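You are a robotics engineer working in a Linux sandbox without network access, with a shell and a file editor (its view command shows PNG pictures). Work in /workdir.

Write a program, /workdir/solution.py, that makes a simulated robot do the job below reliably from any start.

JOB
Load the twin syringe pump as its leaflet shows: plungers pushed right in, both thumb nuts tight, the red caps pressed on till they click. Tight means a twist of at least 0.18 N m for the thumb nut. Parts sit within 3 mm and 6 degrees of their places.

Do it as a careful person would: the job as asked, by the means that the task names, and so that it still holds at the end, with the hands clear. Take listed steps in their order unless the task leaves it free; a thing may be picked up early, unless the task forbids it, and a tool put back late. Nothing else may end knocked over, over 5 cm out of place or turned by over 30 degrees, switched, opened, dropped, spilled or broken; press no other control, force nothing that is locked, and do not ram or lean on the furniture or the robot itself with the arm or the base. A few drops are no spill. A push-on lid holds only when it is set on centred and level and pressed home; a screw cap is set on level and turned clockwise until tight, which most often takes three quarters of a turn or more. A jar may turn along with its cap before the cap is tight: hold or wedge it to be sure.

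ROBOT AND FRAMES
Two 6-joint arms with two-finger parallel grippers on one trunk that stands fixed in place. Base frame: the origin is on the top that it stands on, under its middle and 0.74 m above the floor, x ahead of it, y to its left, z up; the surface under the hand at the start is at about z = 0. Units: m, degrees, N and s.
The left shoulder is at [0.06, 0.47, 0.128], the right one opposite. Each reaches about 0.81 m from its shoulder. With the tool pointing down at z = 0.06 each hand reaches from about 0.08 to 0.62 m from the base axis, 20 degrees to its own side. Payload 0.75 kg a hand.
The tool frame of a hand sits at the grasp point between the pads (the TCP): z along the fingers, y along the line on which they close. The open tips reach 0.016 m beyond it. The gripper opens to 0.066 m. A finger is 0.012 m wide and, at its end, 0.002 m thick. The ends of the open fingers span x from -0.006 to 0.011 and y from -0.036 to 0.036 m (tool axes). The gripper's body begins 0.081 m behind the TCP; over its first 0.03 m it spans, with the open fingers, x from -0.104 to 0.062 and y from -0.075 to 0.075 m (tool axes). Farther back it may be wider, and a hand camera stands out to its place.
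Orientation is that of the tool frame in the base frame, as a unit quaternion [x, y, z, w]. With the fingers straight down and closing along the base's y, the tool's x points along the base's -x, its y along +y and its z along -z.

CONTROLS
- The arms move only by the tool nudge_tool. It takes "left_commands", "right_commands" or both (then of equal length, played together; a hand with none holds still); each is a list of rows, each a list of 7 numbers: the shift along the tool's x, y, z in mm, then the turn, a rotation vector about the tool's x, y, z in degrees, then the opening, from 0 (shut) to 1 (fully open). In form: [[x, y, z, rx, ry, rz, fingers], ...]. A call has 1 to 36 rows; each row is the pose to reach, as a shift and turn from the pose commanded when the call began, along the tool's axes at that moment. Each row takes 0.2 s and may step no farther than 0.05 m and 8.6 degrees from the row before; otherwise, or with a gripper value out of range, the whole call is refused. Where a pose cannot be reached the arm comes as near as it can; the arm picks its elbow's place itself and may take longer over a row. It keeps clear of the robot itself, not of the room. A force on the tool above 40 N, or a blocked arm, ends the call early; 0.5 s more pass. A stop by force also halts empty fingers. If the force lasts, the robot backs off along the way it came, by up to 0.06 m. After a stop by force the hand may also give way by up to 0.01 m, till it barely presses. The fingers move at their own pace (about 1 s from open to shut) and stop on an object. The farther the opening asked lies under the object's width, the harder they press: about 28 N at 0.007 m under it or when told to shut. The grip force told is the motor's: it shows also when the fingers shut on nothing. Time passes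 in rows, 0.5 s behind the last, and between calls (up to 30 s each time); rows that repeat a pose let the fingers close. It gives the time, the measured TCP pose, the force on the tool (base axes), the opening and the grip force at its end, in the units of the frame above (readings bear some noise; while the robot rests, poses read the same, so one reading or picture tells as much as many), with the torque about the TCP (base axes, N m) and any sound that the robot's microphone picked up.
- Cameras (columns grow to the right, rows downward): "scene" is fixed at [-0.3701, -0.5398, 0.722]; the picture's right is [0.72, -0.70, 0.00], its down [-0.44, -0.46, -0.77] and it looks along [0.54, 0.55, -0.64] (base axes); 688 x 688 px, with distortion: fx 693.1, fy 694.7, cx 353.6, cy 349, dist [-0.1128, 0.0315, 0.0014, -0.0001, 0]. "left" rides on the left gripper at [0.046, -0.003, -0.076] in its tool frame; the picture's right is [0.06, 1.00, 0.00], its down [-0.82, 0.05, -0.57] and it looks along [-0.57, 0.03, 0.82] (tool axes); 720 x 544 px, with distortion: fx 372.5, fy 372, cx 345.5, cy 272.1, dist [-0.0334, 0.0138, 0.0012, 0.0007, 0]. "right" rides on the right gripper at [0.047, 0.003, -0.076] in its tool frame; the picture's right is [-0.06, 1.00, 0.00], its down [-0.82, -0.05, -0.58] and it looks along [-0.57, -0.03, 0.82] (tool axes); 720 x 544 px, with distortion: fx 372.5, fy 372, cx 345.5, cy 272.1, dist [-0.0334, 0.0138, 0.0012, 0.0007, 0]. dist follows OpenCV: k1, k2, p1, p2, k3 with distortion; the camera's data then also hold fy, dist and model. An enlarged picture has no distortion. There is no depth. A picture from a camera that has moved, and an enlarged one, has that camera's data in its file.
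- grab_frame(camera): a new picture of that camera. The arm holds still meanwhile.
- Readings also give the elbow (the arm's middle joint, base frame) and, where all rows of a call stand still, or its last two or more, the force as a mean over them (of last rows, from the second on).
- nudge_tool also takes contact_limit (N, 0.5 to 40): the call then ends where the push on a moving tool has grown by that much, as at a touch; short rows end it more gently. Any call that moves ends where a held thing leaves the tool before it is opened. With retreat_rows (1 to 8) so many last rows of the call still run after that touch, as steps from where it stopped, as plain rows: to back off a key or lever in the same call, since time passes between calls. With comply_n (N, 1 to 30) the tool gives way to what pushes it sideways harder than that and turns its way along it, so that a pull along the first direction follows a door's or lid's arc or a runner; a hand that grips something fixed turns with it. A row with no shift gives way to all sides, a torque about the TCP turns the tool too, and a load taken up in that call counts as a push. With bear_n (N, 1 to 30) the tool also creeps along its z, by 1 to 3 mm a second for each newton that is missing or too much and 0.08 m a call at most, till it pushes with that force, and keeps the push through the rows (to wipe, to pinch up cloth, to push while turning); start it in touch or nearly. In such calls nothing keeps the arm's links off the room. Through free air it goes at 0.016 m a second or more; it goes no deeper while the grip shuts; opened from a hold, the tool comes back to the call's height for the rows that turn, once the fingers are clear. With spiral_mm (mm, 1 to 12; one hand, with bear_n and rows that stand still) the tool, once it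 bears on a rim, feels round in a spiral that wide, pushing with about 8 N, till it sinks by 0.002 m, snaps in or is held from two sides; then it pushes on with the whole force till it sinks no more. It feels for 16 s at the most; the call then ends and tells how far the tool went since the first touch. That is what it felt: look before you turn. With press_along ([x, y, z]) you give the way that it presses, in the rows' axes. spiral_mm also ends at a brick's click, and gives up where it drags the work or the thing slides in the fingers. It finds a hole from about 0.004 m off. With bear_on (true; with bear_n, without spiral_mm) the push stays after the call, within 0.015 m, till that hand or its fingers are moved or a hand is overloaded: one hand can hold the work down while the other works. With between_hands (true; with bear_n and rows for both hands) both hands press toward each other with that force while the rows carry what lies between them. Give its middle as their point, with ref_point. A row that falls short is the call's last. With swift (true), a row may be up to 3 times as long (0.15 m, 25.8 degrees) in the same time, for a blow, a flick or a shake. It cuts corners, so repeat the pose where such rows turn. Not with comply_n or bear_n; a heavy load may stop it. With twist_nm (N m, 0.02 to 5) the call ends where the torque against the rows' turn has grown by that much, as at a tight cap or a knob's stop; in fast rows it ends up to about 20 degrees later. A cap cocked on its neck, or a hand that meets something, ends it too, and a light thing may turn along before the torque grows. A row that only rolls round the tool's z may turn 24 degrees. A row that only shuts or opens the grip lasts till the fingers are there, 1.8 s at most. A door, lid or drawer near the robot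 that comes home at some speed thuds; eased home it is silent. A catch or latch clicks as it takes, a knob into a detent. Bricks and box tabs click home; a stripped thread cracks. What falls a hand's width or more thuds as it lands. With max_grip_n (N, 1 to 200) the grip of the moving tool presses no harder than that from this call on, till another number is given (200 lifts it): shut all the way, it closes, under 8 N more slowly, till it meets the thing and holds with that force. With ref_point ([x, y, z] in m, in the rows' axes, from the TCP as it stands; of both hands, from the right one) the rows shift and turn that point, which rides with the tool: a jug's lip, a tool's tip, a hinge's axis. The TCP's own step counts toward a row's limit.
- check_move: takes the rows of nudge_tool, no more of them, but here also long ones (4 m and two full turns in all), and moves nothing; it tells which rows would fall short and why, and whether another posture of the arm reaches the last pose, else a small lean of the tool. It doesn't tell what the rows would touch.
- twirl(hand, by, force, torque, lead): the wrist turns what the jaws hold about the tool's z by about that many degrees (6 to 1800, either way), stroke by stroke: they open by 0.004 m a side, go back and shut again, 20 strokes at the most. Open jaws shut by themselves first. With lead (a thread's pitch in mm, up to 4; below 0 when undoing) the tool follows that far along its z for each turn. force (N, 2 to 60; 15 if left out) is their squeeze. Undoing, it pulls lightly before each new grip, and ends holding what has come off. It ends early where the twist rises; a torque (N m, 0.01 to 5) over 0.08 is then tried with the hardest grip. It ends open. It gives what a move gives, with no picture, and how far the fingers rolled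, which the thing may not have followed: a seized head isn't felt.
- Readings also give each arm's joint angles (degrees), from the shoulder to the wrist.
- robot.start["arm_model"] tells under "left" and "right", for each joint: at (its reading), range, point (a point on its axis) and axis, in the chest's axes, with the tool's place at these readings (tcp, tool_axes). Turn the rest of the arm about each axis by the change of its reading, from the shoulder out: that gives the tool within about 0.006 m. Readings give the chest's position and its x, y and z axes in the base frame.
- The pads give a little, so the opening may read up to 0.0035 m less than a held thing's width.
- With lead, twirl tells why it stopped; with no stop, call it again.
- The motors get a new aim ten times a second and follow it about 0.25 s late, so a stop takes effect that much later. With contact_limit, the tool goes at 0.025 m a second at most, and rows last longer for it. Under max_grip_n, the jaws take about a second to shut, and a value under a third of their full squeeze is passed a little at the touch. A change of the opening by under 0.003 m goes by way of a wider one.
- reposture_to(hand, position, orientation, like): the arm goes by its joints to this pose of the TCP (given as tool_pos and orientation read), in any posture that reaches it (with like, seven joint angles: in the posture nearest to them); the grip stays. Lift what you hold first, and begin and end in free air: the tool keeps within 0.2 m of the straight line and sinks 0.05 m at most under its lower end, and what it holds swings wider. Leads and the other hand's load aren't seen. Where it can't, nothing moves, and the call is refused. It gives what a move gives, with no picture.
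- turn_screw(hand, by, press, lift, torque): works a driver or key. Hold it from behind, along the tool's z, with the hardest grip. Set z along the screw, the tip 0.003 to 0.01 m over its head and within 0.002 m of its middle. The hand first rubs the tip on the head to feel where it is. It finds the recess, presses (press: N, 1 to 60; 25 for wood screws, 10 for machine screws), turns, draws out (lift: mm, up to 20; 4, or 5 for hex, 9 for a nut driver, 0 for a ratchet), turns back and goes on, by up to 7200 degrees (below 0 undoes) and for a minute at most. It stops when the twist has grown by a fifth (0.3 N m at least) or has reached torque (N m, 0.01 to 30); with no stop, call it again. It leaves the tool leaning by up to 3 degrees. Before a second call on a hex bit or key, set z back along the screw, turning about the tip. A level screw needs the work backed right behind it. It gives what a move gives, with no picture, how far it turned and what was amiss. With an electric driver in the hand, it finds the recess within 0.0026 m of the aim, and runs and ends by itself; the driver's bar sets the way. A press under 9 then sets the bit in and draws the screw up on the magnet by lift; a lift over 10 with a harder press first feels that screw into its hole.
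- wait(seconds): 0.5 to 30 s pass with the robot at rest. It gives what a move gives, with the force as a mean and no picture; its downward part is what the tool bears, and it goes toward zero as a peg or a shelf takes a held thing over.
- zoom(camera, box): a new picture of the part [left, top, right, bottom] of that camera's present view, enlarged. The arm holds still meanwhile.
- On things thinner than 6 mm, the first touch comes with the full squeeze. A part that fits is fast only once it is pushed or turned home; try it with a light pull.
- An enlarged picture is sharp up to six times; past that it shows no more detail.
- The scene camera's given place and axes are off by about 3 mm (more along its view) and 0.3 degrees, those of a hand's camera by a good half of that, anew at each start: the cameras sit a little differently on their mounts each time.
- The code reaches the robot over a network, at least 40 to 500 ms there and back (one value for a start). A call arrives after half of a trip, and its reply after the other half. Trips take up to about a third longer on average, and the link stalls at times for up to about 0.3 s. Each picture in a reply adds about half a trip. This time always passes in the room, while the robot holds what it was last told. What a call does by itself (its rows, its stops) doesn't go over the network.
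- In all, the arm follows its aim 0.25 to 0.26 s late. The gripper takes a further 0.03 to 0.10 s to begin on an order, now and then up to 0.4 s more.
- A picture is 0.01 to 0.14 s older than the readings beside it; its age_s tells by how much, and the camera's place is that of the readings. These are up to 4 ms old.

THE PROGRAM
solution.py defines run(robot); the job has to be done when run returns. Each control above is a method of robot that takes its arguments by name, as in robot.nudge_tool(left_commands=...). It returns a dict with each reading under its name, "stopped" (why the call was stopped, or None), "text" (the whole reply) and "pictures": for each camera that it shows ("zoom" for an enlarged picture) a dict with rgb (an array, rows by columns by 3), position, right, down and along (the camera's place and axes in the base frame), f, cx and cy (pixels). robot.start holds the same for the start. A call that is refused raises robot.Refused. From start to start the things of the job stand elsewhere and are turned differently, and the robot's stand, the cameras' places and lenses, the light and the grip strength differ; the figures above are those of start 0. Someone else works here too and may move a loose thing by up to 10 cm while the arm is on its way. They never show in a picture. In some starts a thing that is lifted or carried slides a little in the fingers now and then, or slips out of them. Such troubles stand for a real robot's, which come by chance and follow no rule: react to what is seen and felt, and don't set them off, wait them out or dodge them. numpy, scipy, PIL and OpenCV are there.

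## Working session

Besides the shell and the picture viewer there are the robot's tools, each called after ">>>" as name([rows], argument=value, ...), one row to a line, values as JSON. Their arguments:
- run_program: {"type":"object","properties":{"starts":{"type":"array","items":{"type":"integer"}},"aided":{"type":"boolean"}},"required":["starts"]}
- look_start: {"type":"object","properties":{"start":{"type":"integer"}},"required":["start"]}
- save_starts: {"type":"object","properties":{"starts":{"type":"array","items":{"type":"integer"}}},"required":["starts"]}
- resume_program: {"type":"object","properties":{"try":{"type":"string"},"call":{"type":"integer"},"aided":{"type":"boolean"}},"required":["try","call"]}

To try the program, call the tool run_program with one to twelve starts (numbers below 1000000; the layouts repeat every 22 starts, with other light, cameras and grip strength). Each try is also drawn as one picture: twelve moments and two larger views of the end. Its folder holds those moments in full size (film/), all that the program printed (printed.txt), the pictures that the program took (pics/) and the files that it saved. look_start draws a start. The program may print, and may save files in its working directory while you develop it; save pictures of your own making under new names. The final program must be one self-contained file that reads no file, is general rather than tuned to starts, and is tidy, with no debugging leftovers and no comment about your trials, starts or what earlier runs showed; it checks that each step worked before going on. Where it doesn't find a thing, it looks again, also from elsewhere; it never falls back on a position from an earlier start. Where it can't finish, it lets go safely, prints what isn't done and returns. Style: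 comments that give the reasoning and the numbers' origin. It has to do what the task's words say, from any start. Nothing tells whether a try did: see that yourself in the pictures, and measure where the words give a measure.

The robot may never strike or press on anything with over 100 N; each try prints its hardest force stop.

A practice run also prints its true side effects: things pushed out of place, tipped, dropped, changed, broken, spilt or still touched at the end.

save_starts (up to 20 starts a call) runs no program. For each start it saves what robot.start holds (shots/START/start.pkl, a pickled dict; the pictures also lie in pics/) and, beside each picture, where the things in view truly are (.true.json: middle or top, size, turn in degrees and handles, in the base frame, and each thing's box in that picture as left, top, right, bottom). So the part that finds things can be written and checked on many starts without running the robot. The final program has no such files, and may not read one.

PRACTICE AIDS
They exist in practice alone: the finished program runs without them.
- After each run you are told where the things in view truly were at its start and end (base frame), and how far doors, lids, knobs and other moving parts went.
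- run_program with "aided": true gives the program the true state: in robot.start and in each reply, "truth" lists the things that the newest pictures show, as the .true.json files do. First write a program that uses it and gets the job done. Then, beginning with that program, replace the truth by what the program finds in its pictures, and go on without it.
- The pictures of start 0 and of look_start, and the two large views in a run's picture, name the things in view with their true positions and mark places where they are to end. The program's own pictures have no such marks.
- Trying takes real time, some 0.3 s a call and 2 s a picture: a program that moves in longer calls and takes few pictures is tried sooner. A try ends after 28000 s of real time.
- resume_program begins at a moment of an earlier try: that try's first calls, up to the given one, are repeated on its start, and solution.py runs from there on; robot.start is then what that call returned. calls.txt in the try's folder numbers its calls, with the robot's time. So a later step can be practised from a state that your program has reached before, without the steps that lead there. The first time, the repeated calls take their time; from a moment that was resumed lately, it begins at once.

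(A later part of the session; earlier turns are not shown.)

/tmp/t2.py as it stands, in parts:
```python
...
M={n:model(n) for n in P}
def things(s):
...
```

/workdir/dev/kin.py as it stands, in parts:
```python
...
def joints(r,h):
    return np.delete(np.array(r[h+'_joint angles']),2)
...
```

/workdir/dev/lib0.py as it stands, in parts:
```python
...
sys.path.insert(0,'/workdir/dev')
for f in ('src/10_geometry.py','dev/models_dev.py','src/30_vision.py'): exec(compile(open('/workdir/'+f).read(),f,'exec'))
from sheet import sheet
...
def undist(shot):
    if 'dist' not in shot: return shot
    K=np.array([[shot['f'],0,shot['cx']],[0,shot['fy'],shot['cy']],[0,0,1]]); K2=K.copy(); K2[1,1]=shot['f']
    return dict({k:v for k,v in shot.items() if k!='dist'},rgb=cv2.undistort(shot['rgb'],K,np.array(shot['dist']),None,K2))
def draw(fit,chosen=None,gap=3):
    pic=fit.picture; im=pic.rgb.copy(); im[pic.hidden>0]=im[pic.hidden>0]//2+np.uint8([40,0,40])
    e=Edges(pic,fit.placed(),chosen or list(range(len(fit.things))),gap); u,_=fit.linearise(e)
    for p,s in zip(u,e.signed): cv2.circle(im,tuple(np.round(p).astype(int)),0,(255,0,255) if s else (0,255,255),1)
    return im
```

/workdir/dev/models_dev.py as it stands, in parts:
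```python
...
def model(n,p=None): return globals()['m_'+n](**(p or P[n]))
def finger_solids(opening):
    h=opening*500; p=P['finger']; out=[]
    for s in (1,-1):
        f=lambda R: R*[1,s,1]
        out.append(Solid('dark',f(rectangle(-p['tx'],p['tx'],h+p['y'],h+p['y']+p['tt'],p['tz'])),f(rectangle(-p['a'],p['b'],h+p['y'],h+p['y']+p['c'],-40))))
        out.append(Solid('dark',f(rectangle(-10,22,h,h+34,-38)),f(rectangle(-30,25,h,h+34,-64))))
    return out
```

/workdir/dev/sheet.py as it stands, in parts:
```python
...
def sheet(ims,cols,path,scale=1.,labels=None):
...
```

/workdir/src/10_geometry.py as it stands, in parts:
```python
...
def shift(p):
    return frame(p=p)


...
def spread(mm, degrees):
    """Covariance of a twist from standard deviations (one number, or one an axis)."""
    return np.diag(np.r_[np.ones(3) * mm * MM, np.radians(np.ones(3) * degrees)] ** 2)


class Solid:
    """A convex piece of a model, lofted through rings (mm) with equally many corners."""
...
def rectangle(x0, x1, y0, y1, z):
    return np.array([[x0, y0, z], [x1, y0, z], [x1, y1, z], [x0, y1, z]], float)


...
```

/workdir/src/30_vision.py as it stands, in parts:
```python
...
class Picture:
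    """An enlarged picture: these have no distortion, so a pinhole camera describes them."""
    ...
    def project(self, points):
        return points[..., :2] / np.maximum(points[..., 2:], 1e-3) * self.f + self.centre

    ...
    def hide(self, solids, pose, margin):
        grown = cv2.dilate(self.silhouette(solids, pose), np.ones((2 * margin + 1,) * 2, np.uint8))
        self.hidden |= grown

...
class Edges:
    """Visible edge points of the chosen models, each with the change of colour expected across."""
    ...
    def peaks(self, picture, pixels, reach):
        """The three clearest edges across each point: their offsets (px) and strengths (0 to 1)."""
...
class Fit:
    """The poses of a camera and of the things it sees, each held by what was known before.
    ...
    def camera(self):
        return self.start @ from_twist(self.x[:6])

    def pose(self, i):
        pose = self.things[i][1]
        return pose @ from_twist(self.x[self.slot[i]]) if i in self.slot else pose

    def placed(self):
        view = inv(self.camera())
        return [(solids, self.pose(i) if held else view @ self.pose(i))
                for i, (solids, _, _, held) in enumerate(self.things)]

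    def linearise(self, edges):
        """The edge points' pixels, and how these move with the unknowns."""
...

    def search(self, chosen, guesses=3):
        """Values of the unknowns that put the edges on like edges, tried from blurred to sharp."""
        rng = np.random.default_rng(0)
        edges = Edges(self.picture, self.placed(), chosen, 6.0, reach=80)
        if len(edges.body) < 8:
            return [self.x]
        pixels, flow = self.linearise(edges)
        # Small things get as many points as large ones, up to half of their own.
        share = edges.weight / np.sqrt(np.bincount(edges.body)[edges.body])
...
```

```bash
cd /workdir; export OMP_NUM_THREADS=1 OPENBLAS_NUM_THREADS=1; python3 - <<'EOF'
s=open('src/30_vision.py').read()
a=s.index("    def search(self"); 
s=s[:a]+'''    def pixels(self, edges, pick, tries):
        """Where the picked edge points fall for each of many values of the unknowns."""
        def poses(base, twists):
            T = np.tile(np.eye(4), (len(twists), 1, 1))
            T[:, :3, :3], T[:, :3, 3] = Rotation.from_rotvec(twists[:, 3:]).as_matrix(), twists[:, :3]
            return base @ T
        view = np.linalg.inv(poses(self.start, tries[:, :6]))
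        seen = np.zeros((len(tries), len(pick), 3), np.float32)
        for i in np.unique(edges.body[pick]):
            _, T, _, held = self.things[i]
            T = poses(T, tries[:, self.slot[i]] if i in self.slot else np.zeros((len(tries), 6)))
            T, mine = (T if held else view @ T), edges.body[pick] == i
            seen[:, mine] = edges.points[pick[mine]] @ T[:, :3, :3].transpose(0, 2, 1) + T[:, None, :3, 3]
        return self.picture.project(seen)

    def search(self, chosen, guesses):
        """Values of the unknowns that put the edges on like edges, tried from blurred to sharp."""
        rng = np.random.default_rng(0)
        edges = Edges(self.picture, self.placed(), chosen, 6.0, reach=80)
        if len(edges.body) < 8:
            return [self.x]
        # A small thing gets more than its share of the points.
        share = edges.weight / np.sqrt(np.bincount(edges.body)[edges.body])
        pick = rng.choice(len(share), min(len(share), 260), False, share / share.sum())
        across, signed, weight = edges.across[pick], edges.signed[pick], edges.weight[pick]
        change = np.where(signed[:, None], edges.change[pick], X)
        wanted = np.c_[change * across[:, :1], change * across[:, 1:]].astype(np.float32)
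        flow = self.linearise(edges)[1][pick]
        motion = np.einsum('nak,nal->kl', flow, flow) / len(pick)
        blur = float(np.clip(np.sqrt(np.trace(motion @ self.prior)) / 4, 3, 14))
        kept, doubt = self.x[None], self.prior * 1.5
        while True:
            noise = rng.standard_normal((len(kept), 1800 // len(kept), len(self.x)))
            noise[:, 0] = 0
            tries = (kept[:, None] + noise @ np.linalg.cholesky(doubt).T).reshape(-1, len(self.x))
            slopes, cell = self.picture.slopes(blur)
            u = (self.pixels(edges, pick, tries) + 0.5) / cell
            u = np.clip(u, 0, np.array(slopes.shape[1::-1]) - 1).astype(int)
            step = np.einsum('hnc,nc->hn', slopes[u[..., 1], u[..., 0]], wanted)
            step = np.where(signed, step, np.abs(step))
            score = (step / (np.abs(step) + 0.15)) @ weight / weight.sum()
            score -= 0.002 * ((tries @ self.stiffness) * tries).sum(1)
            last = blur <= 3
            tries, kept = tries[np.argsort(-score)[:400]], []
            while len(tries) and len(kept) < (guesses if last else 15):
                kept.append(tries[0])
                away = tries - tries[0]
                tries = tries[((away @ motion) * away).sum(1) > (7 if last else blur) ** 2]
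            if last:
                return kept
            kept = np.array(kept)
            doubt = np.linalg.inv(self.stiffness + motion / (0.55 * blur) ** 2)
            blur = max(blur / 1.6, 3)

    def refine(self, chosen, reaches=(16, 10, 4)):
        """Robust least squares on the distances across the edges; gives the share of them met.

        Parallel edges lie close together on these things, and some mix of them always fits. So
        each round starts from several places and keeps the one that meets the most edges.
        """
        rng = np.random.default_rng(0)
        self.support[chosen] = self.count[chosen] = 0
        for reach in reaches:
            edges = Edges(self.picture, self.placed(), chosen)
            if len(edges.body) < 8:
                return 0.0
            pixels, flow = self.linearise(edges)
            slope = np.einsum('nak,na->nk', flow, edges.across)
            offsets, strength = edges.peaks(self.picture, pixels, reach)
            doubt = np.linalg.inv(self.stiffness + slope.T @ slope / len(slope) / (reach / 5) ** 2)
            steps = rng.standard_normal((16 if reach > 6 else 1, len(self.x))) @ np.linalg.cholesky(doubt).T
            steps[0] = 0

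            def belief(width):
                misses = offsets - (steps @ slope.T)[..., None]
                return strength * np.exp(-0.5 * (misses / width) ** 2)
            for width in np.geomspace(max(reach / 3, 2), 1.0, 7):
                beliefs = belief(width)
                aim = offsets[np.arange(len(offsets)), beliefs.argmax(2)]
                # Neighbouring points share their errors, so each counts as if 1.5 px off.
                weighted = slope.T * (beliefs.max(2) * edges.weight / 1.5 ** 2)[:, None]
                normal = weighted @ slope + self.stiffness
                pull = weighted @ aim[..., None] - (self.stiffness @ self.x)[:, None]
                steps = np.linalg.solve(normal, pull)[..., 0]
            met, ends = belief(1.5).max(2) * edges.weight, self.x + steps
            merit = met.sum(1) - 0.3 * ((ends @ self.stiffness) * ends).sum(1)
            best = merit.argmax()
            self.x, self.covariance = ends[best], np.linalg.inv(normal[best])
        for i in chosen:
            self.count[i] = edges.weight[edges.body == i].sum()
            self.support[i] = met[best, edges.body == i].sum() / max(self.count[i], 1e-9)
        return merit[best] / (edges.weight.sum() + 10)

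    def solve(self, chosen, good=0.72, guesses=4):
        """Search, then refine the likeliest guesses till one is good; keeps the best."""
        results = []
        for guess in self.search(chosen, guesses):
            self.x = guess
            results.append((self.refine(chosen), self.x, self.covariance,
                            self.support.copy(), self.count.copy()))
            if results[-1][0] > good:
                break
        score, self.x, self.covariance, self.support, self.count = max(results, key=lambda r: r[0])
        return score
'''
open('src/30_vision.py','w').write(s)
s=open('dev/models_dev.py').read()
a=s.index("def finger_solids")
s=s[:a]+'''def finger_solids(opening):
    h=opening*500-.15; out=[]
    for s in (1,-1):
        f=lambda R: R*[1,s,1]
        out.append(Solid('black',f(rectangle(-2,8,h,h+1.6,16)),f(rectangle(-15.7,15.8,h+3.8,h+17.2,-22))))
        out.append(Solid('black',f(rectangle(-15.7,15.8,h+3.8,h+17.2,-22)),f(rectangle(-30,22,h+7.8,h+34,-62))))
        out.append(Solid('black',f(rectangle(-10,22,h+10,h+40,-38)),f(rectangle(-30,25,h+8,h+40,-64))))
    return out
'''
open('dev/models_dev.py','w').write(s)
EOF
cat > /tmp/t4.py <<'EOF'
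__name__='x'
exec(open('/tmp/t2.py').read())
mount=pickle.load(open('dev/mount.pkl','rb')); out=[]
s=int(sys.argv[1]); ims=[]
if 1:
    L=pickle.load(open(f'runs/004_start{s}/log.pkl','rb')); th=things(s)+[('pump',shift([.18,.12,0]),None)]
    for i in list(range(5,46,2))+[48,49,51]:
        cam,shot,r,cmd=L[i]; pic=Picture(undist(shot))
        T=kin.pose(r,cam); pic.hide(finger_solids(r[cam+'_opening']),inv(mount[s,cam]),3)
        t=time.time()
        fit=Fit(pic,pic.given,spread(6,3),[(M[k],T,None,False) for k,T,c in th])
        sc=fit.solve(list(range(len(th)))); t=time.time()-t
        Tt=fit.camera()@inv(mount[s,cam]); q=kin.joints(r,cam)
        if i in (21,48,51): ims.append(draw(fit))
        print(s,cam[0],i,round(sc,2),round(t,1),q.round(0),'tr',kin.ik(cam,Tt)-kin.ik(cam,T),fit.support[[0,-1]])
        if sc>.6: out.append((s,cam,T,Tt,cmd))
pickle.dump(out,open(f'dev/err{s}.pkl','wb')); sheet(ims,3,f'/tmp/a{s}.png',.8)
EOF
python3 /tmp/t4.py 7 | tr -s ' ' > /tmp/o1 & python3 /tmp/t4.py 8 | tr -s ' '; wait; cat /tmp/o1
```

```text
8 l 5 0.68 1.5 [ 66. -11. 111. -1. 81. -23.] tr [ 0.02 0.65 0.63 -2.6 -0.66 -2.28] [0.64 0.71]
8 l 7 0.66 1.2 [ 63. -16. 125. -1. 72. -26.] tr [ 0.11 0.67 0.75 -2.67 -1.12 -2.29] [0.72 0.65]
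8 l 9 0.66 1.5 [ 71. 3. 100. -1. 78. -18.] tr [ 0.25 0.59 0.7 -2.55 -0.91 -2.15] [0.58 0.75]
8 l 11 0.71 1.1 [ 77. -5. 110. -1. 76. 78.] tr [ 0.93 1.36 -0.09 -3.39 -0.11 -1.35] [0.29 0.73]
8 l 13 0.67 1.6 [80. 8. 94. -1. 78. 80.] tr [ 1.03 1.37 -0.35 -3.47 0.14 -1.28] [0.41 0.74]
8 l 15 0.81 0.8 [ 88. -4. 118. -1. 68. 89.] tr [ 0.95 1.49 -0.18 -3.52 -0.21 -1.26] [0. 0.84]
8 l 17 0.72 1.2 [ 94. 8. 101. -12. 73. 97.] tr [ 0.97 1.48 -0.4 -3.53 0.14 -1.04] [0.41 0.79]
8 l 19 0.81 0.6 [ 61. 3. 100. -1. 77. -119.] tr [ 1.17 1.78 -0.82 -3.68 0.62 -1.1 ] [0.52 0.85]
8 l 21 0.71 1.4 [ 66. 16. 82. -1. 82. -114.] tr [ 1.05 1.77 -1.06 -3.46 0.77 -1.52] [0.45 0.84]
8 r 23 0.57 1.4 [ 75. 20. 77. -1. 84. -15.] tr [-0.8 0.04 1.31 0.12 0.49 -2.85] [0.41 0.74]
8 r 25 0.82 0.6 [ 77. 36. 52. -1. 92. -14.] tr [-1.16 -0.21 1.73 0.98 0.39 -3.01] [0. 0.84]
8 r 27 0.8 0.8 [ 77. 36. 54. 2. 76. -14.] tr [-1.15 -0.28 1.93 1.23 0.27 -3.27] [0. 0.83]
8 r 29 0.67 1.9 [ 82. 2. 115. -1. 64. -8.] tr [-1.71 -0.54 0.9 0.96 1.33 -3.72] [0.83 0.26]
8 r 31 0.65 1.8 [ 66. 6. 109. -1. 66. -23.] tr [-1.89 -0.15 0.44 1.46 1.33 -4.16] [0.86 0.21]
8 r 33 0.76 1.0 [ 72. -15. 137. -1. 59. -17.] tr [-2.39 -0.1 0.36 1.01 1.68 -4.53] [0.88 0.3 ]
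8 r 35 0.78 1.2 [ 74. -12. 133. -1. 59. 74.] tr [-1.72 -0.09 0.45 0.54 1.41 -3.41] [0.76 0. ]
8 r 37 0.68 1.2 [ 74. 6. 109. -1. 66. 74.] tr [-1.33 -0.58 0.95 0.68 0.9 -3.22] [0.72 0. ]
8 r 39 0.74 0.8 [ 48. 4. 114. -1. 63. 48.] tr [-1.25 1.36 -1.3 0.94 2.75 -3.12] [0.8 0. ]
8 r 41 0.51 1.3 [ 37. 3. 116. -1. 61. -53.] tr [-1.09 1.39 0.48 2.3 -0.85 -3.08] [0.6 0.44]
8 r 43 0.49 1.0 [ 49. 15. 99. -1. 67. 139.] tr [-1.85 -0.71 -1.63 1.18 1.89 -3. ] [0.43 0. ]
8 r 45 0.84 0.6 [ 97. -16. 138. -1. 59. -82.] tr [-1.82 -0.12 0.64 0.27 1.94 -3.43] [0.86 0. ]
8 r 48 0.67 0.9 [ 50. -12. 109. -1. 83. -40.] tr [-0.52 1.42 -1.11 0.19 2.43 -2.27] [0.74 0.66]
8 r 49 0.71 0.9 [ 50. -12. 109. -1. 83. -40.] tr [-0.93 1.49 -1.04 0.49 2.34 -2.72] [0.77 0.69]
8 r 51 0.79 0.6 [ 50. -12. 109. -1. 83. -40.] tr [-1.26 1.41 -0.83 0.76 2.12 -3.07] [0.83 0.85]
7 l 5 0.67 1.4 [ 66. -13. 111. 0. 81. -24.] tr [-0.98 -1.04 2.49 1.72 -2.05 1.69] [0.66 0.66]
7 l 7 0.68 1.3 [ 63. -16. 124. 0. 72. -27.] tr [-1.3 -0.59 2.16 1.92 -2.02 1.19] [0.64 0.69]
7 l 9 0.67 1.4 [ 71. 2. 100. -0. 77. -19.] tr [-0.88 -0.96 2.93 1.75 -2.83 1.65] [0.58 0.73]
7 l 11 0.71 1.1 [ 77. -6. 110. -0. 76. 77.] tr [-0.11 0.2 1.42 1. -1.1 2.73] [0.34 0.73]
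7 l 13 0.61 1.2 [80. 7. 94. -0. 78. 79.] tr [-0.14 0.33 1.35 0.95 -0.97 2.64] [0.35 0.7 ]
7 l 15 0.8 0.6 [ 88. -5. 117. -0. 68. 88.] tr [-0.19 0.46 1.33 1.08 -1.14 2.76] [0. 0.83]
7 l 17 0.71 1.2 [ 94. 7. 101. -11. 73. 97.] tr [-0.2 0.6 1.21 0.91 -0.75 2.87] [0.46 0.77]
7 l 19 0.73 0.7 [ 61. 2. 100. 0. 77. -119.] tr [-0.73 0.69 0.7 1.59 -0.62 1.82] [0.41 0.83]
7 l 21 0.65 1.6 [ 65. 15. 83. 0. 82. -115.] tr [-0.71 0.72 0.57 1.69 -0.43 1.77] [0.39 0.8 ]
7 r 23 0.6 1.1 [ 75. 20. 77. -1. 84. -15.] tr [-0.58 0.92 0.38 -0.76 1.59 1.59] [0.36 0.77]
7 r 25 0.83 0.6 [ 77. 36. 52. -1. 92. -14.] tr [-0.83 0.69 0.87 -0.12 1.27 1.44] [0. 0.85]
7 r 27 0.82 0.5 [ 77. 36. 53. 2. 77. -13.] tr [-0.84 0.77 0.79 0.09 1.38 1.3 ] [0. 0.84]
7 r 29 0.67 1.4 [ 82. 1. 115. -1. 65. -7.] tr [-1.23 0.33 0.19 -0.31 2.22 1.33] [0.86 0.26]
7 r 31 0.64 1.7 [ 66. 5. 109. -1. 66. -24.] tr [-1.35 0.61 -0.42 0.06 2.51 1.07] [0.79 0.22]
7 r 33 0.79 0.7 [ 72. -16. 137. -1. 59. -17.] tr [-1.88 0.75 -0.28 -0.1 2.34 0.67] [0.89 0.3 ]
7 r 35 0.76 0.6 [ 74. -12. 133. -1. 59. 74.] tr [-1.39 0.89 -0.47 -0.42 2.48 1.34] [0.82 0. ]
7 r 37 0.67 1.5 [ 74. 6. 108. -1. 66. 74.] tr [-1.08 0.21 0.19 -0.22 1.82 1.37] [0.72 0. ]
7 r 39 0.62 1.3 [ 48. 4. 114. -0. 63. 48.] tr [-1.7 0.21 0.16 0.89 1.21 0.15] [0.71 0. ]
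7 r 41 0.54 1.3 [ 37. 3. 116. -0. 61. -53.] tr [-1.32 1.34 -1.49 0.25 2.99 0.88] [0.45 0. ]
7 r 43 0.55 1.1 [ 49. 16. 98. -1. 66. 139.] tr [-1.12 1.25 -1.6 0.19 3.01 1.52] [0.38 0. ]
7 r 45 0.81 0.7 [ 98. -16. 138. -1. 59. -82.] tr [-2.4 0.9 -0.18 0.02 2.92 -0.12] [0.86 0. ]
7 r 48 0.69 1.4 [ 50. -12. 109. -1. 83. -40.] tr [-0.41 2.43 -2.13 -0.48 3.47 1.88] [0.71 0.7 ]
7 r 49 0.73 0.7 [ 50. -12. 109. -1. 83. -40.] tr [-0.51 2.39 -2.07 -0.41 3.41 1.78] [0.77 0.78]
7 r 51 0.78 0.9 [ 50. -12. 109. -1. 83. -40.] tr [-1.25 1.4 -1.1 0.11 2.65 1.06] [0.87 0.56]
```

View /tmp/a7.png

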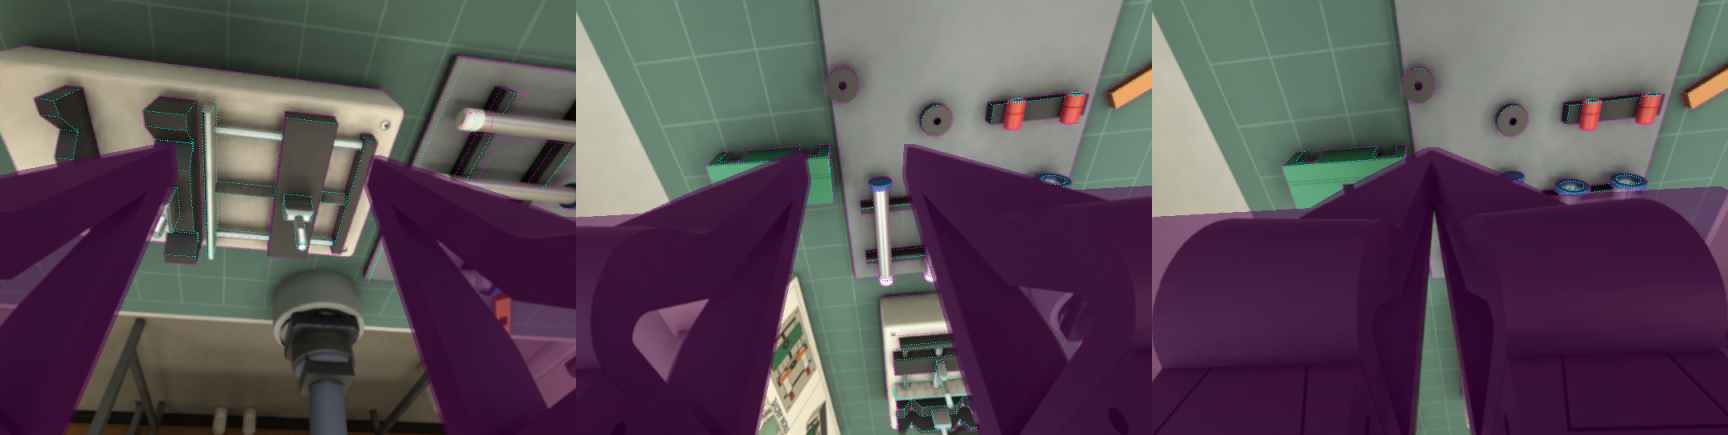

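```bash
cd /workdir; ls; ls src dev runs; cat src/10_geometry.py
```

```text
dev
pics
runs
shots
solution.py
src
start0
dev:
P.json
__pycache__
ba.py
err.pkl
err7.pkl
err8.pkl
kin.py
lib0.py
models_dev.py
mount.pkl
sheet.py

runs:
002_start0
003_start0
004_start7
004_start8

src:
10_geometry.py
30_vision.py
import itertools

import cv2
import numpy as np
from scipy.spatial.transform import Rotation

MM = 0.001
X, Y, Z = np.eye(3)


# ----------------------------------------------------------------------------------------------
# Poses are 4 x 4 matrices. A twist is (shift in m, rotation vector in rad) in a pose's own axes.
# ----------------------------------------------------------------------------------------------

def rot(axis, degrees):
    return cv2.Rodrigues(np.radians(degrees) * np.asarray(axis, float))[0]


def frame(R=np.eye(3), p=(0, 0, 0)):
    T = np.eye(4)
    T[:3, :3], T[:3, 3] = R, p
    return T


def shift(p):
    return frame(p=p)


def inv(T):
    return frame(T[:3, :3].T, -T[:3, :3].T @ T[:3, 3])


def apply(T, points):
    return np.asarray(points) @ T[:3, :3].T + T[:3, 3]


def from_twist(t):
    return frame(cv2.Rodrigues(np.array(t[3:], float))[0], t[:3])


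def to_twist(T):
    return np.r_[T[:3, 3], Rotation.from_matrix(T[:3, :3]).as_rotvec()]


def skew(v):
    return np.array([[0, -v[2], v[1]], [v[2], 0, -v[0]], [-v[1], v[0], 0]])


def adjoint(T):
    """Carries a twist from the axes of T to the axes that T is given in."""
    R = T[:3, :3]
    return np.block([[R, skew(T[:3, 3]) @ R], [np.zeros((3, 3)), R]])


def apart(A, B):
    """Distance (m) and angle (degrees) between two poses."""
    t = to_twist(inv(A) @ B)
    return np.linalg.norm(t[:3]), np.degrees(np.linalg.norm(t[3:]))


def unit(v):
    return np.asarray(v) / (np.linalg.norm(v, axis=-1, keepdims=True) + 1e-12)


def angle(a, b):
    return np.degrees(np.arccos(np.clip(unit(a) @ unit(b), -1, 1)))


def turn_onto(a, b):
    """The smallest rotation that takes direction a to direction b."""
    return rot(unit(np.cross(a, b)), angle(a, b))


def heading(v):
    return np.degrees(np.arctan2(v[1], v[0]))


def spread(mm, degrees):
    """Covariance of a twist from standard deviations (one number, or one an axis)."""
    return np.diag(np.r_[np.ones(3) * mm * MM, np.radians(np.ones(3) * degrees)] ** 2)


class Solid:
    """A convex piece of a model, lofted through rings (mm) with equally many corners."""

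    def __init__(self, paint, *rings):
        self.paint = paint
        self.corners = np.concatenate(rings) * MM
        n, layers = len(rings[0]), len(rings)
        faces = [list(range(n)), list(range(n * (layers - 1), n * layers))]
        for k, i in itertools.product(range(layers - 1), range(n)):
            j = (i + 1) % n
            faces.append([k * n + i, k * n + j, k * n + n + j, k * n + n + i])
        self.middle = self.corners.mean(0)
        normals, offsets, sides = [], [], {}
        for f, face in enumerate(faces):
            p = self.corners[face]
            normal = unit(np.cross(p - p[0], np.roll(p, -1, 0) - p[0]).sum(0) * 1e6)
            normal *= np.sign(normal @ (p.mean(0) - self.middle))
            normals.append(normal)
            offsets.append(normal @ p.mean(0))
            for edge in zip(face, face[1:] + face[:1]):
                sides.setdefault(tuple(sorted(edge)), []).append(f)
        self.normals, self.offsets = np.array(normals), np.array(offsets)
        self.edges, self.sides = np.array(list(sides)), np.array(list(sides.values()))
        # Faces that meet at under 35 degrees stand for a smooth surface: no line shows there.
        a, b = self.normals[self.sides.T]
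        self.sharp = (a * b).sum(1) < np.cos(np.radians(35))

    def pierce(self, origin, rays):
        """How far along each ray the solid begins (inf for a miss), and at which face."""
        slope = rays @ self.normals.T
        slope[np.abs(slope) < 1e-12] = 1e-12
        reach = (self.offsets - self.normals @ origin) / slope
        entering = np.where(slope < 0, reach, -np.inf)
        first, last = entering.max(1), np.where(slope > 0, reach, np.inf).min(1)
        return np.where((first < last) & (first > 0), first, np.inf), entering.argmax(1)

    def distance(self, points):
        """Distance from the solid (a lower bound near its edges); negative inside."""
        return (points @ self.normals.T - self.offsets).max(-1)


def rectangle(x0, x1, y0, y1, z):
    return np.array([[x0, y0, z], [x1, y0, z], [x1, y1, z], [x0, y1, z]], float)


def box(paint, x0, x1, y0, y1, z0, z1):
    return Solid(paint, rectangle(x0, x1, y0, y1, z0), rectangle(x0, x1, y0, y1, z1))


def turned(paint, profile, axis='y', at=(0, 0), sides=32):
    """A body of revolution; profile lists (place along the axis, radius)."""
    a = np.arange(sides) * 2 * np.pi / sides
    order = [0, 2, 1] if axis == 'y' else [0, 1, 2]
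    return Solid(paint, *[np.c_[at[0] + r * np.cos(a), at[1] + r * np.sin(a), np.full(sides, h)]
                          [:, order] for h, r in profile])
```

```bash
cd /workdir; cat src/30_vision.py
```

```text
# ----------------------------------------------------------------------------------------------
# Vision: the models' edges are projected into a picture and pulled onto the edges found there.
# ----------------------------------------------------------------------------------------------

# Brightness and two colour differences. Shading changes brightness most, so colour counts more.
CHANNELS = np.array([[.33, .33, .33], [1.5, -1.5, 0], [-.75, -.75, 1.5]], np.float32)
COLOURS = np.array([CHANNELS @ (rgb or (0, 0, 0)) for rgb in PAINTS.values()])
PLAIN = np.array([rgb is not None for rgb in PAINTS.values()])
PAINT_INDEX = {paint: i for i, paint in enumerate(PAINTS)}


class Picture:
    """An enlarged picture: these have no distortion, so a pinhole camera describes them."""

    def __init__(self, shot):
        self.rgb = np.asarray(shot['rgb'])
        self.f, self.centre = float(shot['f']), np.array([shot['cx'], shot['cy']], float)
        axes = np.array([shot['right'], shot['down'], shot['along']], float).T
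        self.given = frame(Rotation.from_matrix(axes).as_matrix(), shot['position'])
        self.size = np.array(self.rgb.shape[1::-1])
        # Scaled so that the picture's bright parts are about as bright as the paints' table has it.
        exposure = 0.75 / max(np.percentile(self.rgb[::8, ::8], 90), 40)
        self.channels = self.rgb.astype(np.float32) @ CHANNELS.T * np.float32(exposure)
        self.hidden = np.zeros(self.rgb.shape[:2], np.uint8)

    def project(self, points):
        return points[..., :2] / np.maximum(points[..., 2:], 1e-3) * self.f + self.centre

    def rays(self, pixels):
        return np.c_[(pixels - self.centre) / self.f, np.ones(len(pixels))]

    def silhouette(self, solids, pose):
        mask = np.zeros(self.rgb.shape[:2], np.uint8)
        for solid in solids:
            points = apply(pose, solid.corners)
            if points[:, 2].min() > 0.002:
                hull = cv2.convexHull(np.clip(self.project(points), -3e4, 3e4).astype(np.int32))
                cv2.fillConvexPoly(mask, hull, 1)
        return mask

    def hide(self, solids, pose, margin):
        grown = cv2.dilate(self.silhouette(solids, pose), np.ones((2 * margin + 1,) * 2, np.uint8))
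        self.hidden |= grown

    def shows(self, pixels, margin=4):
        inside = np.all((pixels > margin) & (pixels < self.size - 1 - margin), -1)
        u = np.clip(pixels, 0, self.size - 1).astype(int)
        return inside & (self.hidden[u[..., 1], u[..., 0]] == 0)

    def slopes(self, blur):
        """Steps of the channels along columns and rows, on a grid half the blur (px) wide."""
        cell = blur / 2
        small = cv2.resize(self.channels, None, fx=1 / cell, fy=1 / cell,
                           interpolation=cv2.INTER_AREA)
        small = cv2.GaussianBlur(small, (0, 0), 1.2)
        steps = np.dstack([cv2.Sobel(small, cv2.CV_32F, 1, 0), cv2.Sobel(small, cv2.CV_32F, 0, 1)])
        hidden = cv2.resize(self.hidden, small.shape[1::-1], interpolation=cv2.INTER_NEAREST)
        steps[cv2.dilate(hidden, np.ones((3, 3), np.uint8)) > 0] = 0
        steps[[0, -1]] = steps[:, [0, -1]] = 0
        return steps / 2, cell


def cast(picture, placed, pixels):
    """Depth, paint and surface normal of what the models put at these pixels."""
    depth = np.full(len(pixels), np.inf)
    paint, normal = np.full(len(pixels), PAINT_INDEX['mat']), np.zeros((len(pixels), 3))
    rays = picture.rays(pixels)
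    for solids, pose in placed:
        R, origin = pose[:3, :3], inv(pose)[:3, 3]
        for solid in solids:
            outline = picture.project(apply(pose, solid.corners))
            near = np.flatnonzero(np.all((pixels >= outline.min(0)) & (pixels <= outline.max(0)), 1))
            if len(near):
                reach, face = solid.pierce(origin, rays[near] @ R)
                nearer = reach < depth[near]
                hit = near[nearer]
                depth[hit], paint[hit] = reach[nearer], PAINT_INDEX[solid.paint]
                normal[hit] = solid.normals[face[nearer]] @ R.T
    return depth, paint, normal


def edge_points(picture, solids, pose, gap, reach):
    """Points about gap px apart on a model's outlines and creases, with their directions."""
    eye = inv(pose)[:3, 3]
    ends = []
    for solid in solids:
        facing = (solid.normals @ eye > solid.offsets)[solid.sides].sum(1)
        ends.append(solid.corners[solid.edges[(facing == 1) | (facing == 2) & solid.sharp]])
    ends = np.concatenate(ends)
    ends = ends[apply(pose, ends)[:, :, 2].min(1) > 0.01]
    a, b = picture.project(apply(pose, ends)).transpose(1, 0, 2)
    length = np.linalg.norm(b - a, axis=1)
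    run = np.r_[0, np.cumsum(np.minimum(length, 2000))]
    marks = np.arange(gap / 2, run[-1], gap)
    edge = np.searchsorted(run, marks) - 1
    along = ends[edge, 1] - ends[edge, 0]
    points = ends[edge, 0] + along * ((marks - run[edge]) / np.diff(run)[edge])[:, None]
    pixels = picture.project(apply(pose, points))
    keep = np.all((pixels > -reach) & (pixels < picture.size + reach), 1)
    return points[keep], unit(b - a)[edge[keep]] @ [[0, 1], [-1, 0]]


class Edges:
    """Visible edge points of the chosen models, each with the change of colour expected across."""

    def __init__(self, picture, placed, chosen, gap=7.0, reach=0):
        found = [edge_points(picture, *placed[i], gap, reach) for i in chosen]
        body = np.concatenate([np.full(len(p), i) for i, (p, _) in zip(chosen, found)])
        points, across = (np.concatenate(a) for a in zip(*found))
        seen = np.concatenate([apply(placed[i][1], p) for i, (p, _) in zip(chosen, found)])
        u = picture.project(seen)
        depth, paint, normal = cast(picture, placed, np.r_[u, u - 2 * across, u + 2 * across])
        _, before, after = paint.reshape(3, -1)
        bend = (normal[len(u):2 * len(u)] * normal[2 * len(u):]).sum(1)
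        change = COLOURS[after] - COLOURS[before]
        signed = PLAIN[before] & PLAIN[after] & (np.linalg.norm(change, axis=1) > 0.12)
        keep = (depth[:len(u)] > seen[:, 2] - 0.4 * MM) & ((before != after) | (bend < 0.85))
        if not reach:
            keep &= picture.shows(u)
        self.body, self.points, self.across = body[keep], points[keep], across[keep]
        self.change, self.signed = unit(change[keep]), signed[keep]
        # Creases and shiny steel may show or not, as the light has it: they count less.
        self.weight = np.where(self.signed, 1.0, 0.3)

    def peaks(self, picture, pixels, reach):
        """The three clearest edges across each point: their offsets (px) and strengths (0 to 1)."""
        steps = np.arange(-reach - 2, reach + 3)
        along = self.across @ [[0, 1], [-1, 0]]
        profile = 0
        for side in (-1.5, 0, 1.5):
            u = (pixels + side * along)[:, None] + steps[:, None] * self.across[:, None]
            profile = profile + cv2.remap(picture.channels, u.astype(np.float32), None,
                                          cv2.INTER_LINEAR, borderMode=cv2.BORDER_REPLICATE) / 3
        step = profile[:, 2:] - profile[:, :-2]
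        step = np.where(self.signed[:, None], np.einsum('nkc,nc->nk', step, self.change),
                        np.linalg.norm(step * [1, .5, .5], axis=2))
        a, b, c = step[:, :-2], step[:, 1:-1], step[:, 2:]
        offset = steps[2:-2] + 0.5 * (a - c) / np.minimum(a - 2 * b + c, -1e-9)
        height = np.where((b > a) & (b >= c) & (b > 0), b, 0)
        best = np.argsort(-height, 1)[:, :3]
        offset, height = (np.take_along_axis(v, best, 1) for v in (offset, height))
        # 0.04 is a step a few times the grain; a weak peak beside a strong one is its echo.
        strength = height ** 2 / (height ** 2 + 0.04 ** 2) * np.sqrt(height / (height[:, :1] + 1e-9))
        return np.where(height > 0, offset, 0), strength


class Fit:
    """The poses of a camera and of the things it sees, each held by what was known before.

    `things` lists (solids, pose, covariance or None if fixed, held): a held thing's pose is in the
    camera's frame, any other's in the world. The unknowns are the twists that correct the poses.
    """

    def __init__(self, picture, camera, doubt, things):
        self.picture, self.start, self.things = picture, camera, things
        free = [i for i, thing in enumerate(things) if thing[2] is not None]
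        self.slot = {i: slice(6 * k + 6, 6 * k + 12) for k, i in enumerate(free)}
        self.x = np.zeros(6 + 6 * len(free))
        self.prior = np.zeros((len(self.x),) * 2)
        self.prior[:6, :6] = doubt
        for i, slot in self.slot.items():
            self.prior[slot, slot] = things[i][2]
        self.prior += np.eye(len(self.x)) * 1e-14
        self.stiffness = np.linalg.inv(self.prior)
        self.covariance = self.prior
        self.support, self.count = np.zeros(len(things)), np.zeros(len(things))

    def camera(self):
        return self.start @ from_twist(self.x[:6])

    def pose(self, i):
        pose = self.things[i][1]
        return pose @ from_twist(self.x[self.slot[i]]) if i in self.slot else pose

    def placed(self):
        view = inv(self.camera())
        return [(solids, self.pose(i) if held else view @ self.pose(i))
                for i, (solids, _, _, held) in enumerate(self.things)]

    def linearise(self, edges):
        """The edge points' pixels, and how these move with the unknowns."""
        seen = np.zeros((len(edges.body), 3))
        moves = np.zeros((len(seen), 3, len(self.x)))

        def carried(p):
            return np.concatenate([np.broadcast_to(np.eye(3), (len(p), 3, 3)),
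                                   np.cross(np.eye(3), p[:, None]).transpose(0, 2, 1)], 2)
        for i, (_, pose) in enumerate(self.placed()):
            mine = edges.body == i
            if mine.any():
                seen[mine] = apply(pose, edges.points[mine])
                if not self.things[i][3]:
                    moves[mine, :, :6] = -carried(seen[mine])
                if i in self.slot:
                    moves[mine, :, self.slot[i]] = pose[:3, :3] @ carried(edges.points[mine])
        depth = np.maximum(seen[:, 2], 1e-3)[:, None, None]
        flow = (moves[:, :2] - seen[:, :2, None] / depth * moves[:, 2:]) * self.picture.f / depth
        return self.picture.project(seen), flow

    def pixels(self, edges, pick, tries):
        """Where the picked edge points fall for each of many values of the unknowns."""
        def poses(base, twists):
            T = np.tile(np.eye(4), (len(twists), 1, 1))
            T[:, :3, :3], T[:, :3, 3] = Rotation.from_rotvec(twists[:, 3:]).as_matrix(), twists[:, :3]
            return base @ T
        view = np.linalg.inv(poses(self.start, tries[:, :6]))
        seen = np.zeros((len(tries), len(pick), 3), np.float32)
        for i in np.unique(edges.body[pick]):
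            _, T, _, held = self.things[i]
            T = poses(T, tries[:, self.slot[i]] if i in self.slot else np.zeros((len(tries), 6)))
            T, mine = (T if held else view @ T), edges.body[pick] == i
            seen[:, mine] = edges.points[pick[mine]] @ T[:, :3, :3].transpose(0, 2, 1) + T[:, None, :3, 3]
        return self.picture.project(seen)

    def search(self, chosen, guesses):
        """Values of the unknowns that put the edges on like edges, tried from blurred to sharp."""
        rng = np.random.default_rng(0)
        edges = Edges(self.picture, self.placed(), chosen, 6.0, reach=80)
        if len(edges.body) < 8:
            return [self.x]
        # A small thing gets more than its share of the points.
        share = edges.weight / np.sqrt(np.bincount(edges.body)[edges.body])
        pick = rng.choice(len(share), min(len(share), 260), False, share / share.sum())
        across, signed, weight = edges.across[pick], edges.signed[pick], edges.weight[pick]
        change = np.where(signed[:, None], edges.change[pick], X)
        wanted = np.c_[change * across[:, :1], change * across[:, 1:]].astype(np.float32)
        flow = self.linearise(edges)[1][pick]
        motion = np.einsum('nak,nal->kl', flow, flow) / len(pick)
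        blur = float(np.clip(np.sqrt(np.trace(motion @ self.prior)) / 4, 3, 14))
        kept, doubt = self.x[None], self.prior * 1.5
        while True:
            noise = rng.standard_normal((len(kept), 1800 // len(kept), len(self.x)))
            noise[:, 0] = 0
            tries = (kept[:, None] + noise @ np.linalg.cholesky(doubt).T).reshape(-1, len(self.x))
            slopes, cell = self.picture.slopes(blur)
            u = (self.pixels(edges, pick, tries) + 0.5) / cell
            u = np.clip(u, 0, np.array(slopes.shape[1::-1]) - 1).astype(int)
            step = np.einsum('hnc,nc->hn', slopes[u[..., 1], u[..., 0]], wanted)
            step = np.where(signed, step, np.abs(step))
            score = (step / (np.abs(step) + 0.15)) @ weight / weight.sum()
            score -= 0.002 * ((tries @ self.stiffness) * tries).sum(1)
            last = blur <= 3
            tries, kept = tries[np.argsort(-score)[:400]], []
            while len(tries) and len(kept) < (guesses if last else 15):
                kept.append(tries[0])
                away = tries - tries[0]
                tries = tries[((away @ motion) * away).sum(1) > (7 if last else blur) ** 2]
            if last:
                return kept
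            kept = np.array(kept)
            doubt = np.linalg.inv(self.stiffness + motion / (0.55 * blur) ** 2)
            blur = max(blur / 1.6, 3)

    def refine(self, chosen, reaches=(16, 10, 4)):
        """Robust least squares on the distances across the edges; gives the share of them met.

        Parallel edges lie close together on these things, and some mix of them always fits. So
        each round starts from several places and keeps the one that meets the most edges.
        """
        rng = np.random.default_rng(0)
        self.support[chosen] = self.count[chosen] = 0
        for reach in reaches:
            edges = Edges(self.picture, self.placed(), chosen)
            if len(edges.body) < 8:
                return 0.0
            pixels, flow = self.linearise(edges)
            slope = np.einsum('nak,na->nk', flow, edges.across)
            offsets, strength = edges.peaks(self.picture, pixels, reach)
            doubt = np.linalg.inv(self.stiffness + slope.T @ slope / len(slope) / (reach / 5) ** 2)
            steps = rng.standard_normal((16 if reach > 6 else 1, len(self.x))) @ np.linalg.cholesky(doubt).T
            steps[0] = 0

            def belief(width):
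                misses = offsets - (steps @ slope.T)[..., None]
                return strength * np.exp(-0.5 * (misses / width) ** 2)
            for width in np.geomspace(max(reach / 3, 2), 1.0, 7):
                beliefs = belief(width)
                aim = offsets[np.arange(len(offsets)), beliefs.argmax(2)]
                # Neighbouring points share their errors, so each counts as if 1.5 px off.
                weighted = slope.T * (beliefs.max(2) * edges.weight / 1.5 ** 2)[:, None]
                normal = weighted @ slope + self.stiffness
                pull = weighted @ aim[..., None] - (self.stiffness @ self.x)[:, None]
                steps = np.linalg.solve(normal, pull)[..., 0]
            met, ends = belief(1.5).max(2) * edges.weight, self.x + steps
            merit = met.sum(1) - 0.3 * ((ends @ self.stiffness) * ends).sum(1)
            best = merit.argmax()
            self.x, self.covariance = ends[best], np.linalg.inv(normal[best])
        for i in chosen:
            self.count[i] = edges.weight[edges.body == i].sum()
            self.support[i] = met[best, edges.body == i].sum() / max(self.count[i], 1e-9)
        return merit[best] / (edges.weight.sum() + 10)

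    def solve(self, chosen, good=0.72, guesses=4):
        """Search, then refine the likeliest guesses till one is good; keeps the best."""
        results = []
        for guess in self.search(chosen, guesses):
            self.x = guess
            results.append((self.refine(chosen), self.x, self.covariance,
                            self.support.copy(), self.count.copy()))
            if results[-1][0] > good:
                break
        score, self.x, self.covariance, self.support, self.count = max(results, key=lambda r: r[0])
        return score
```

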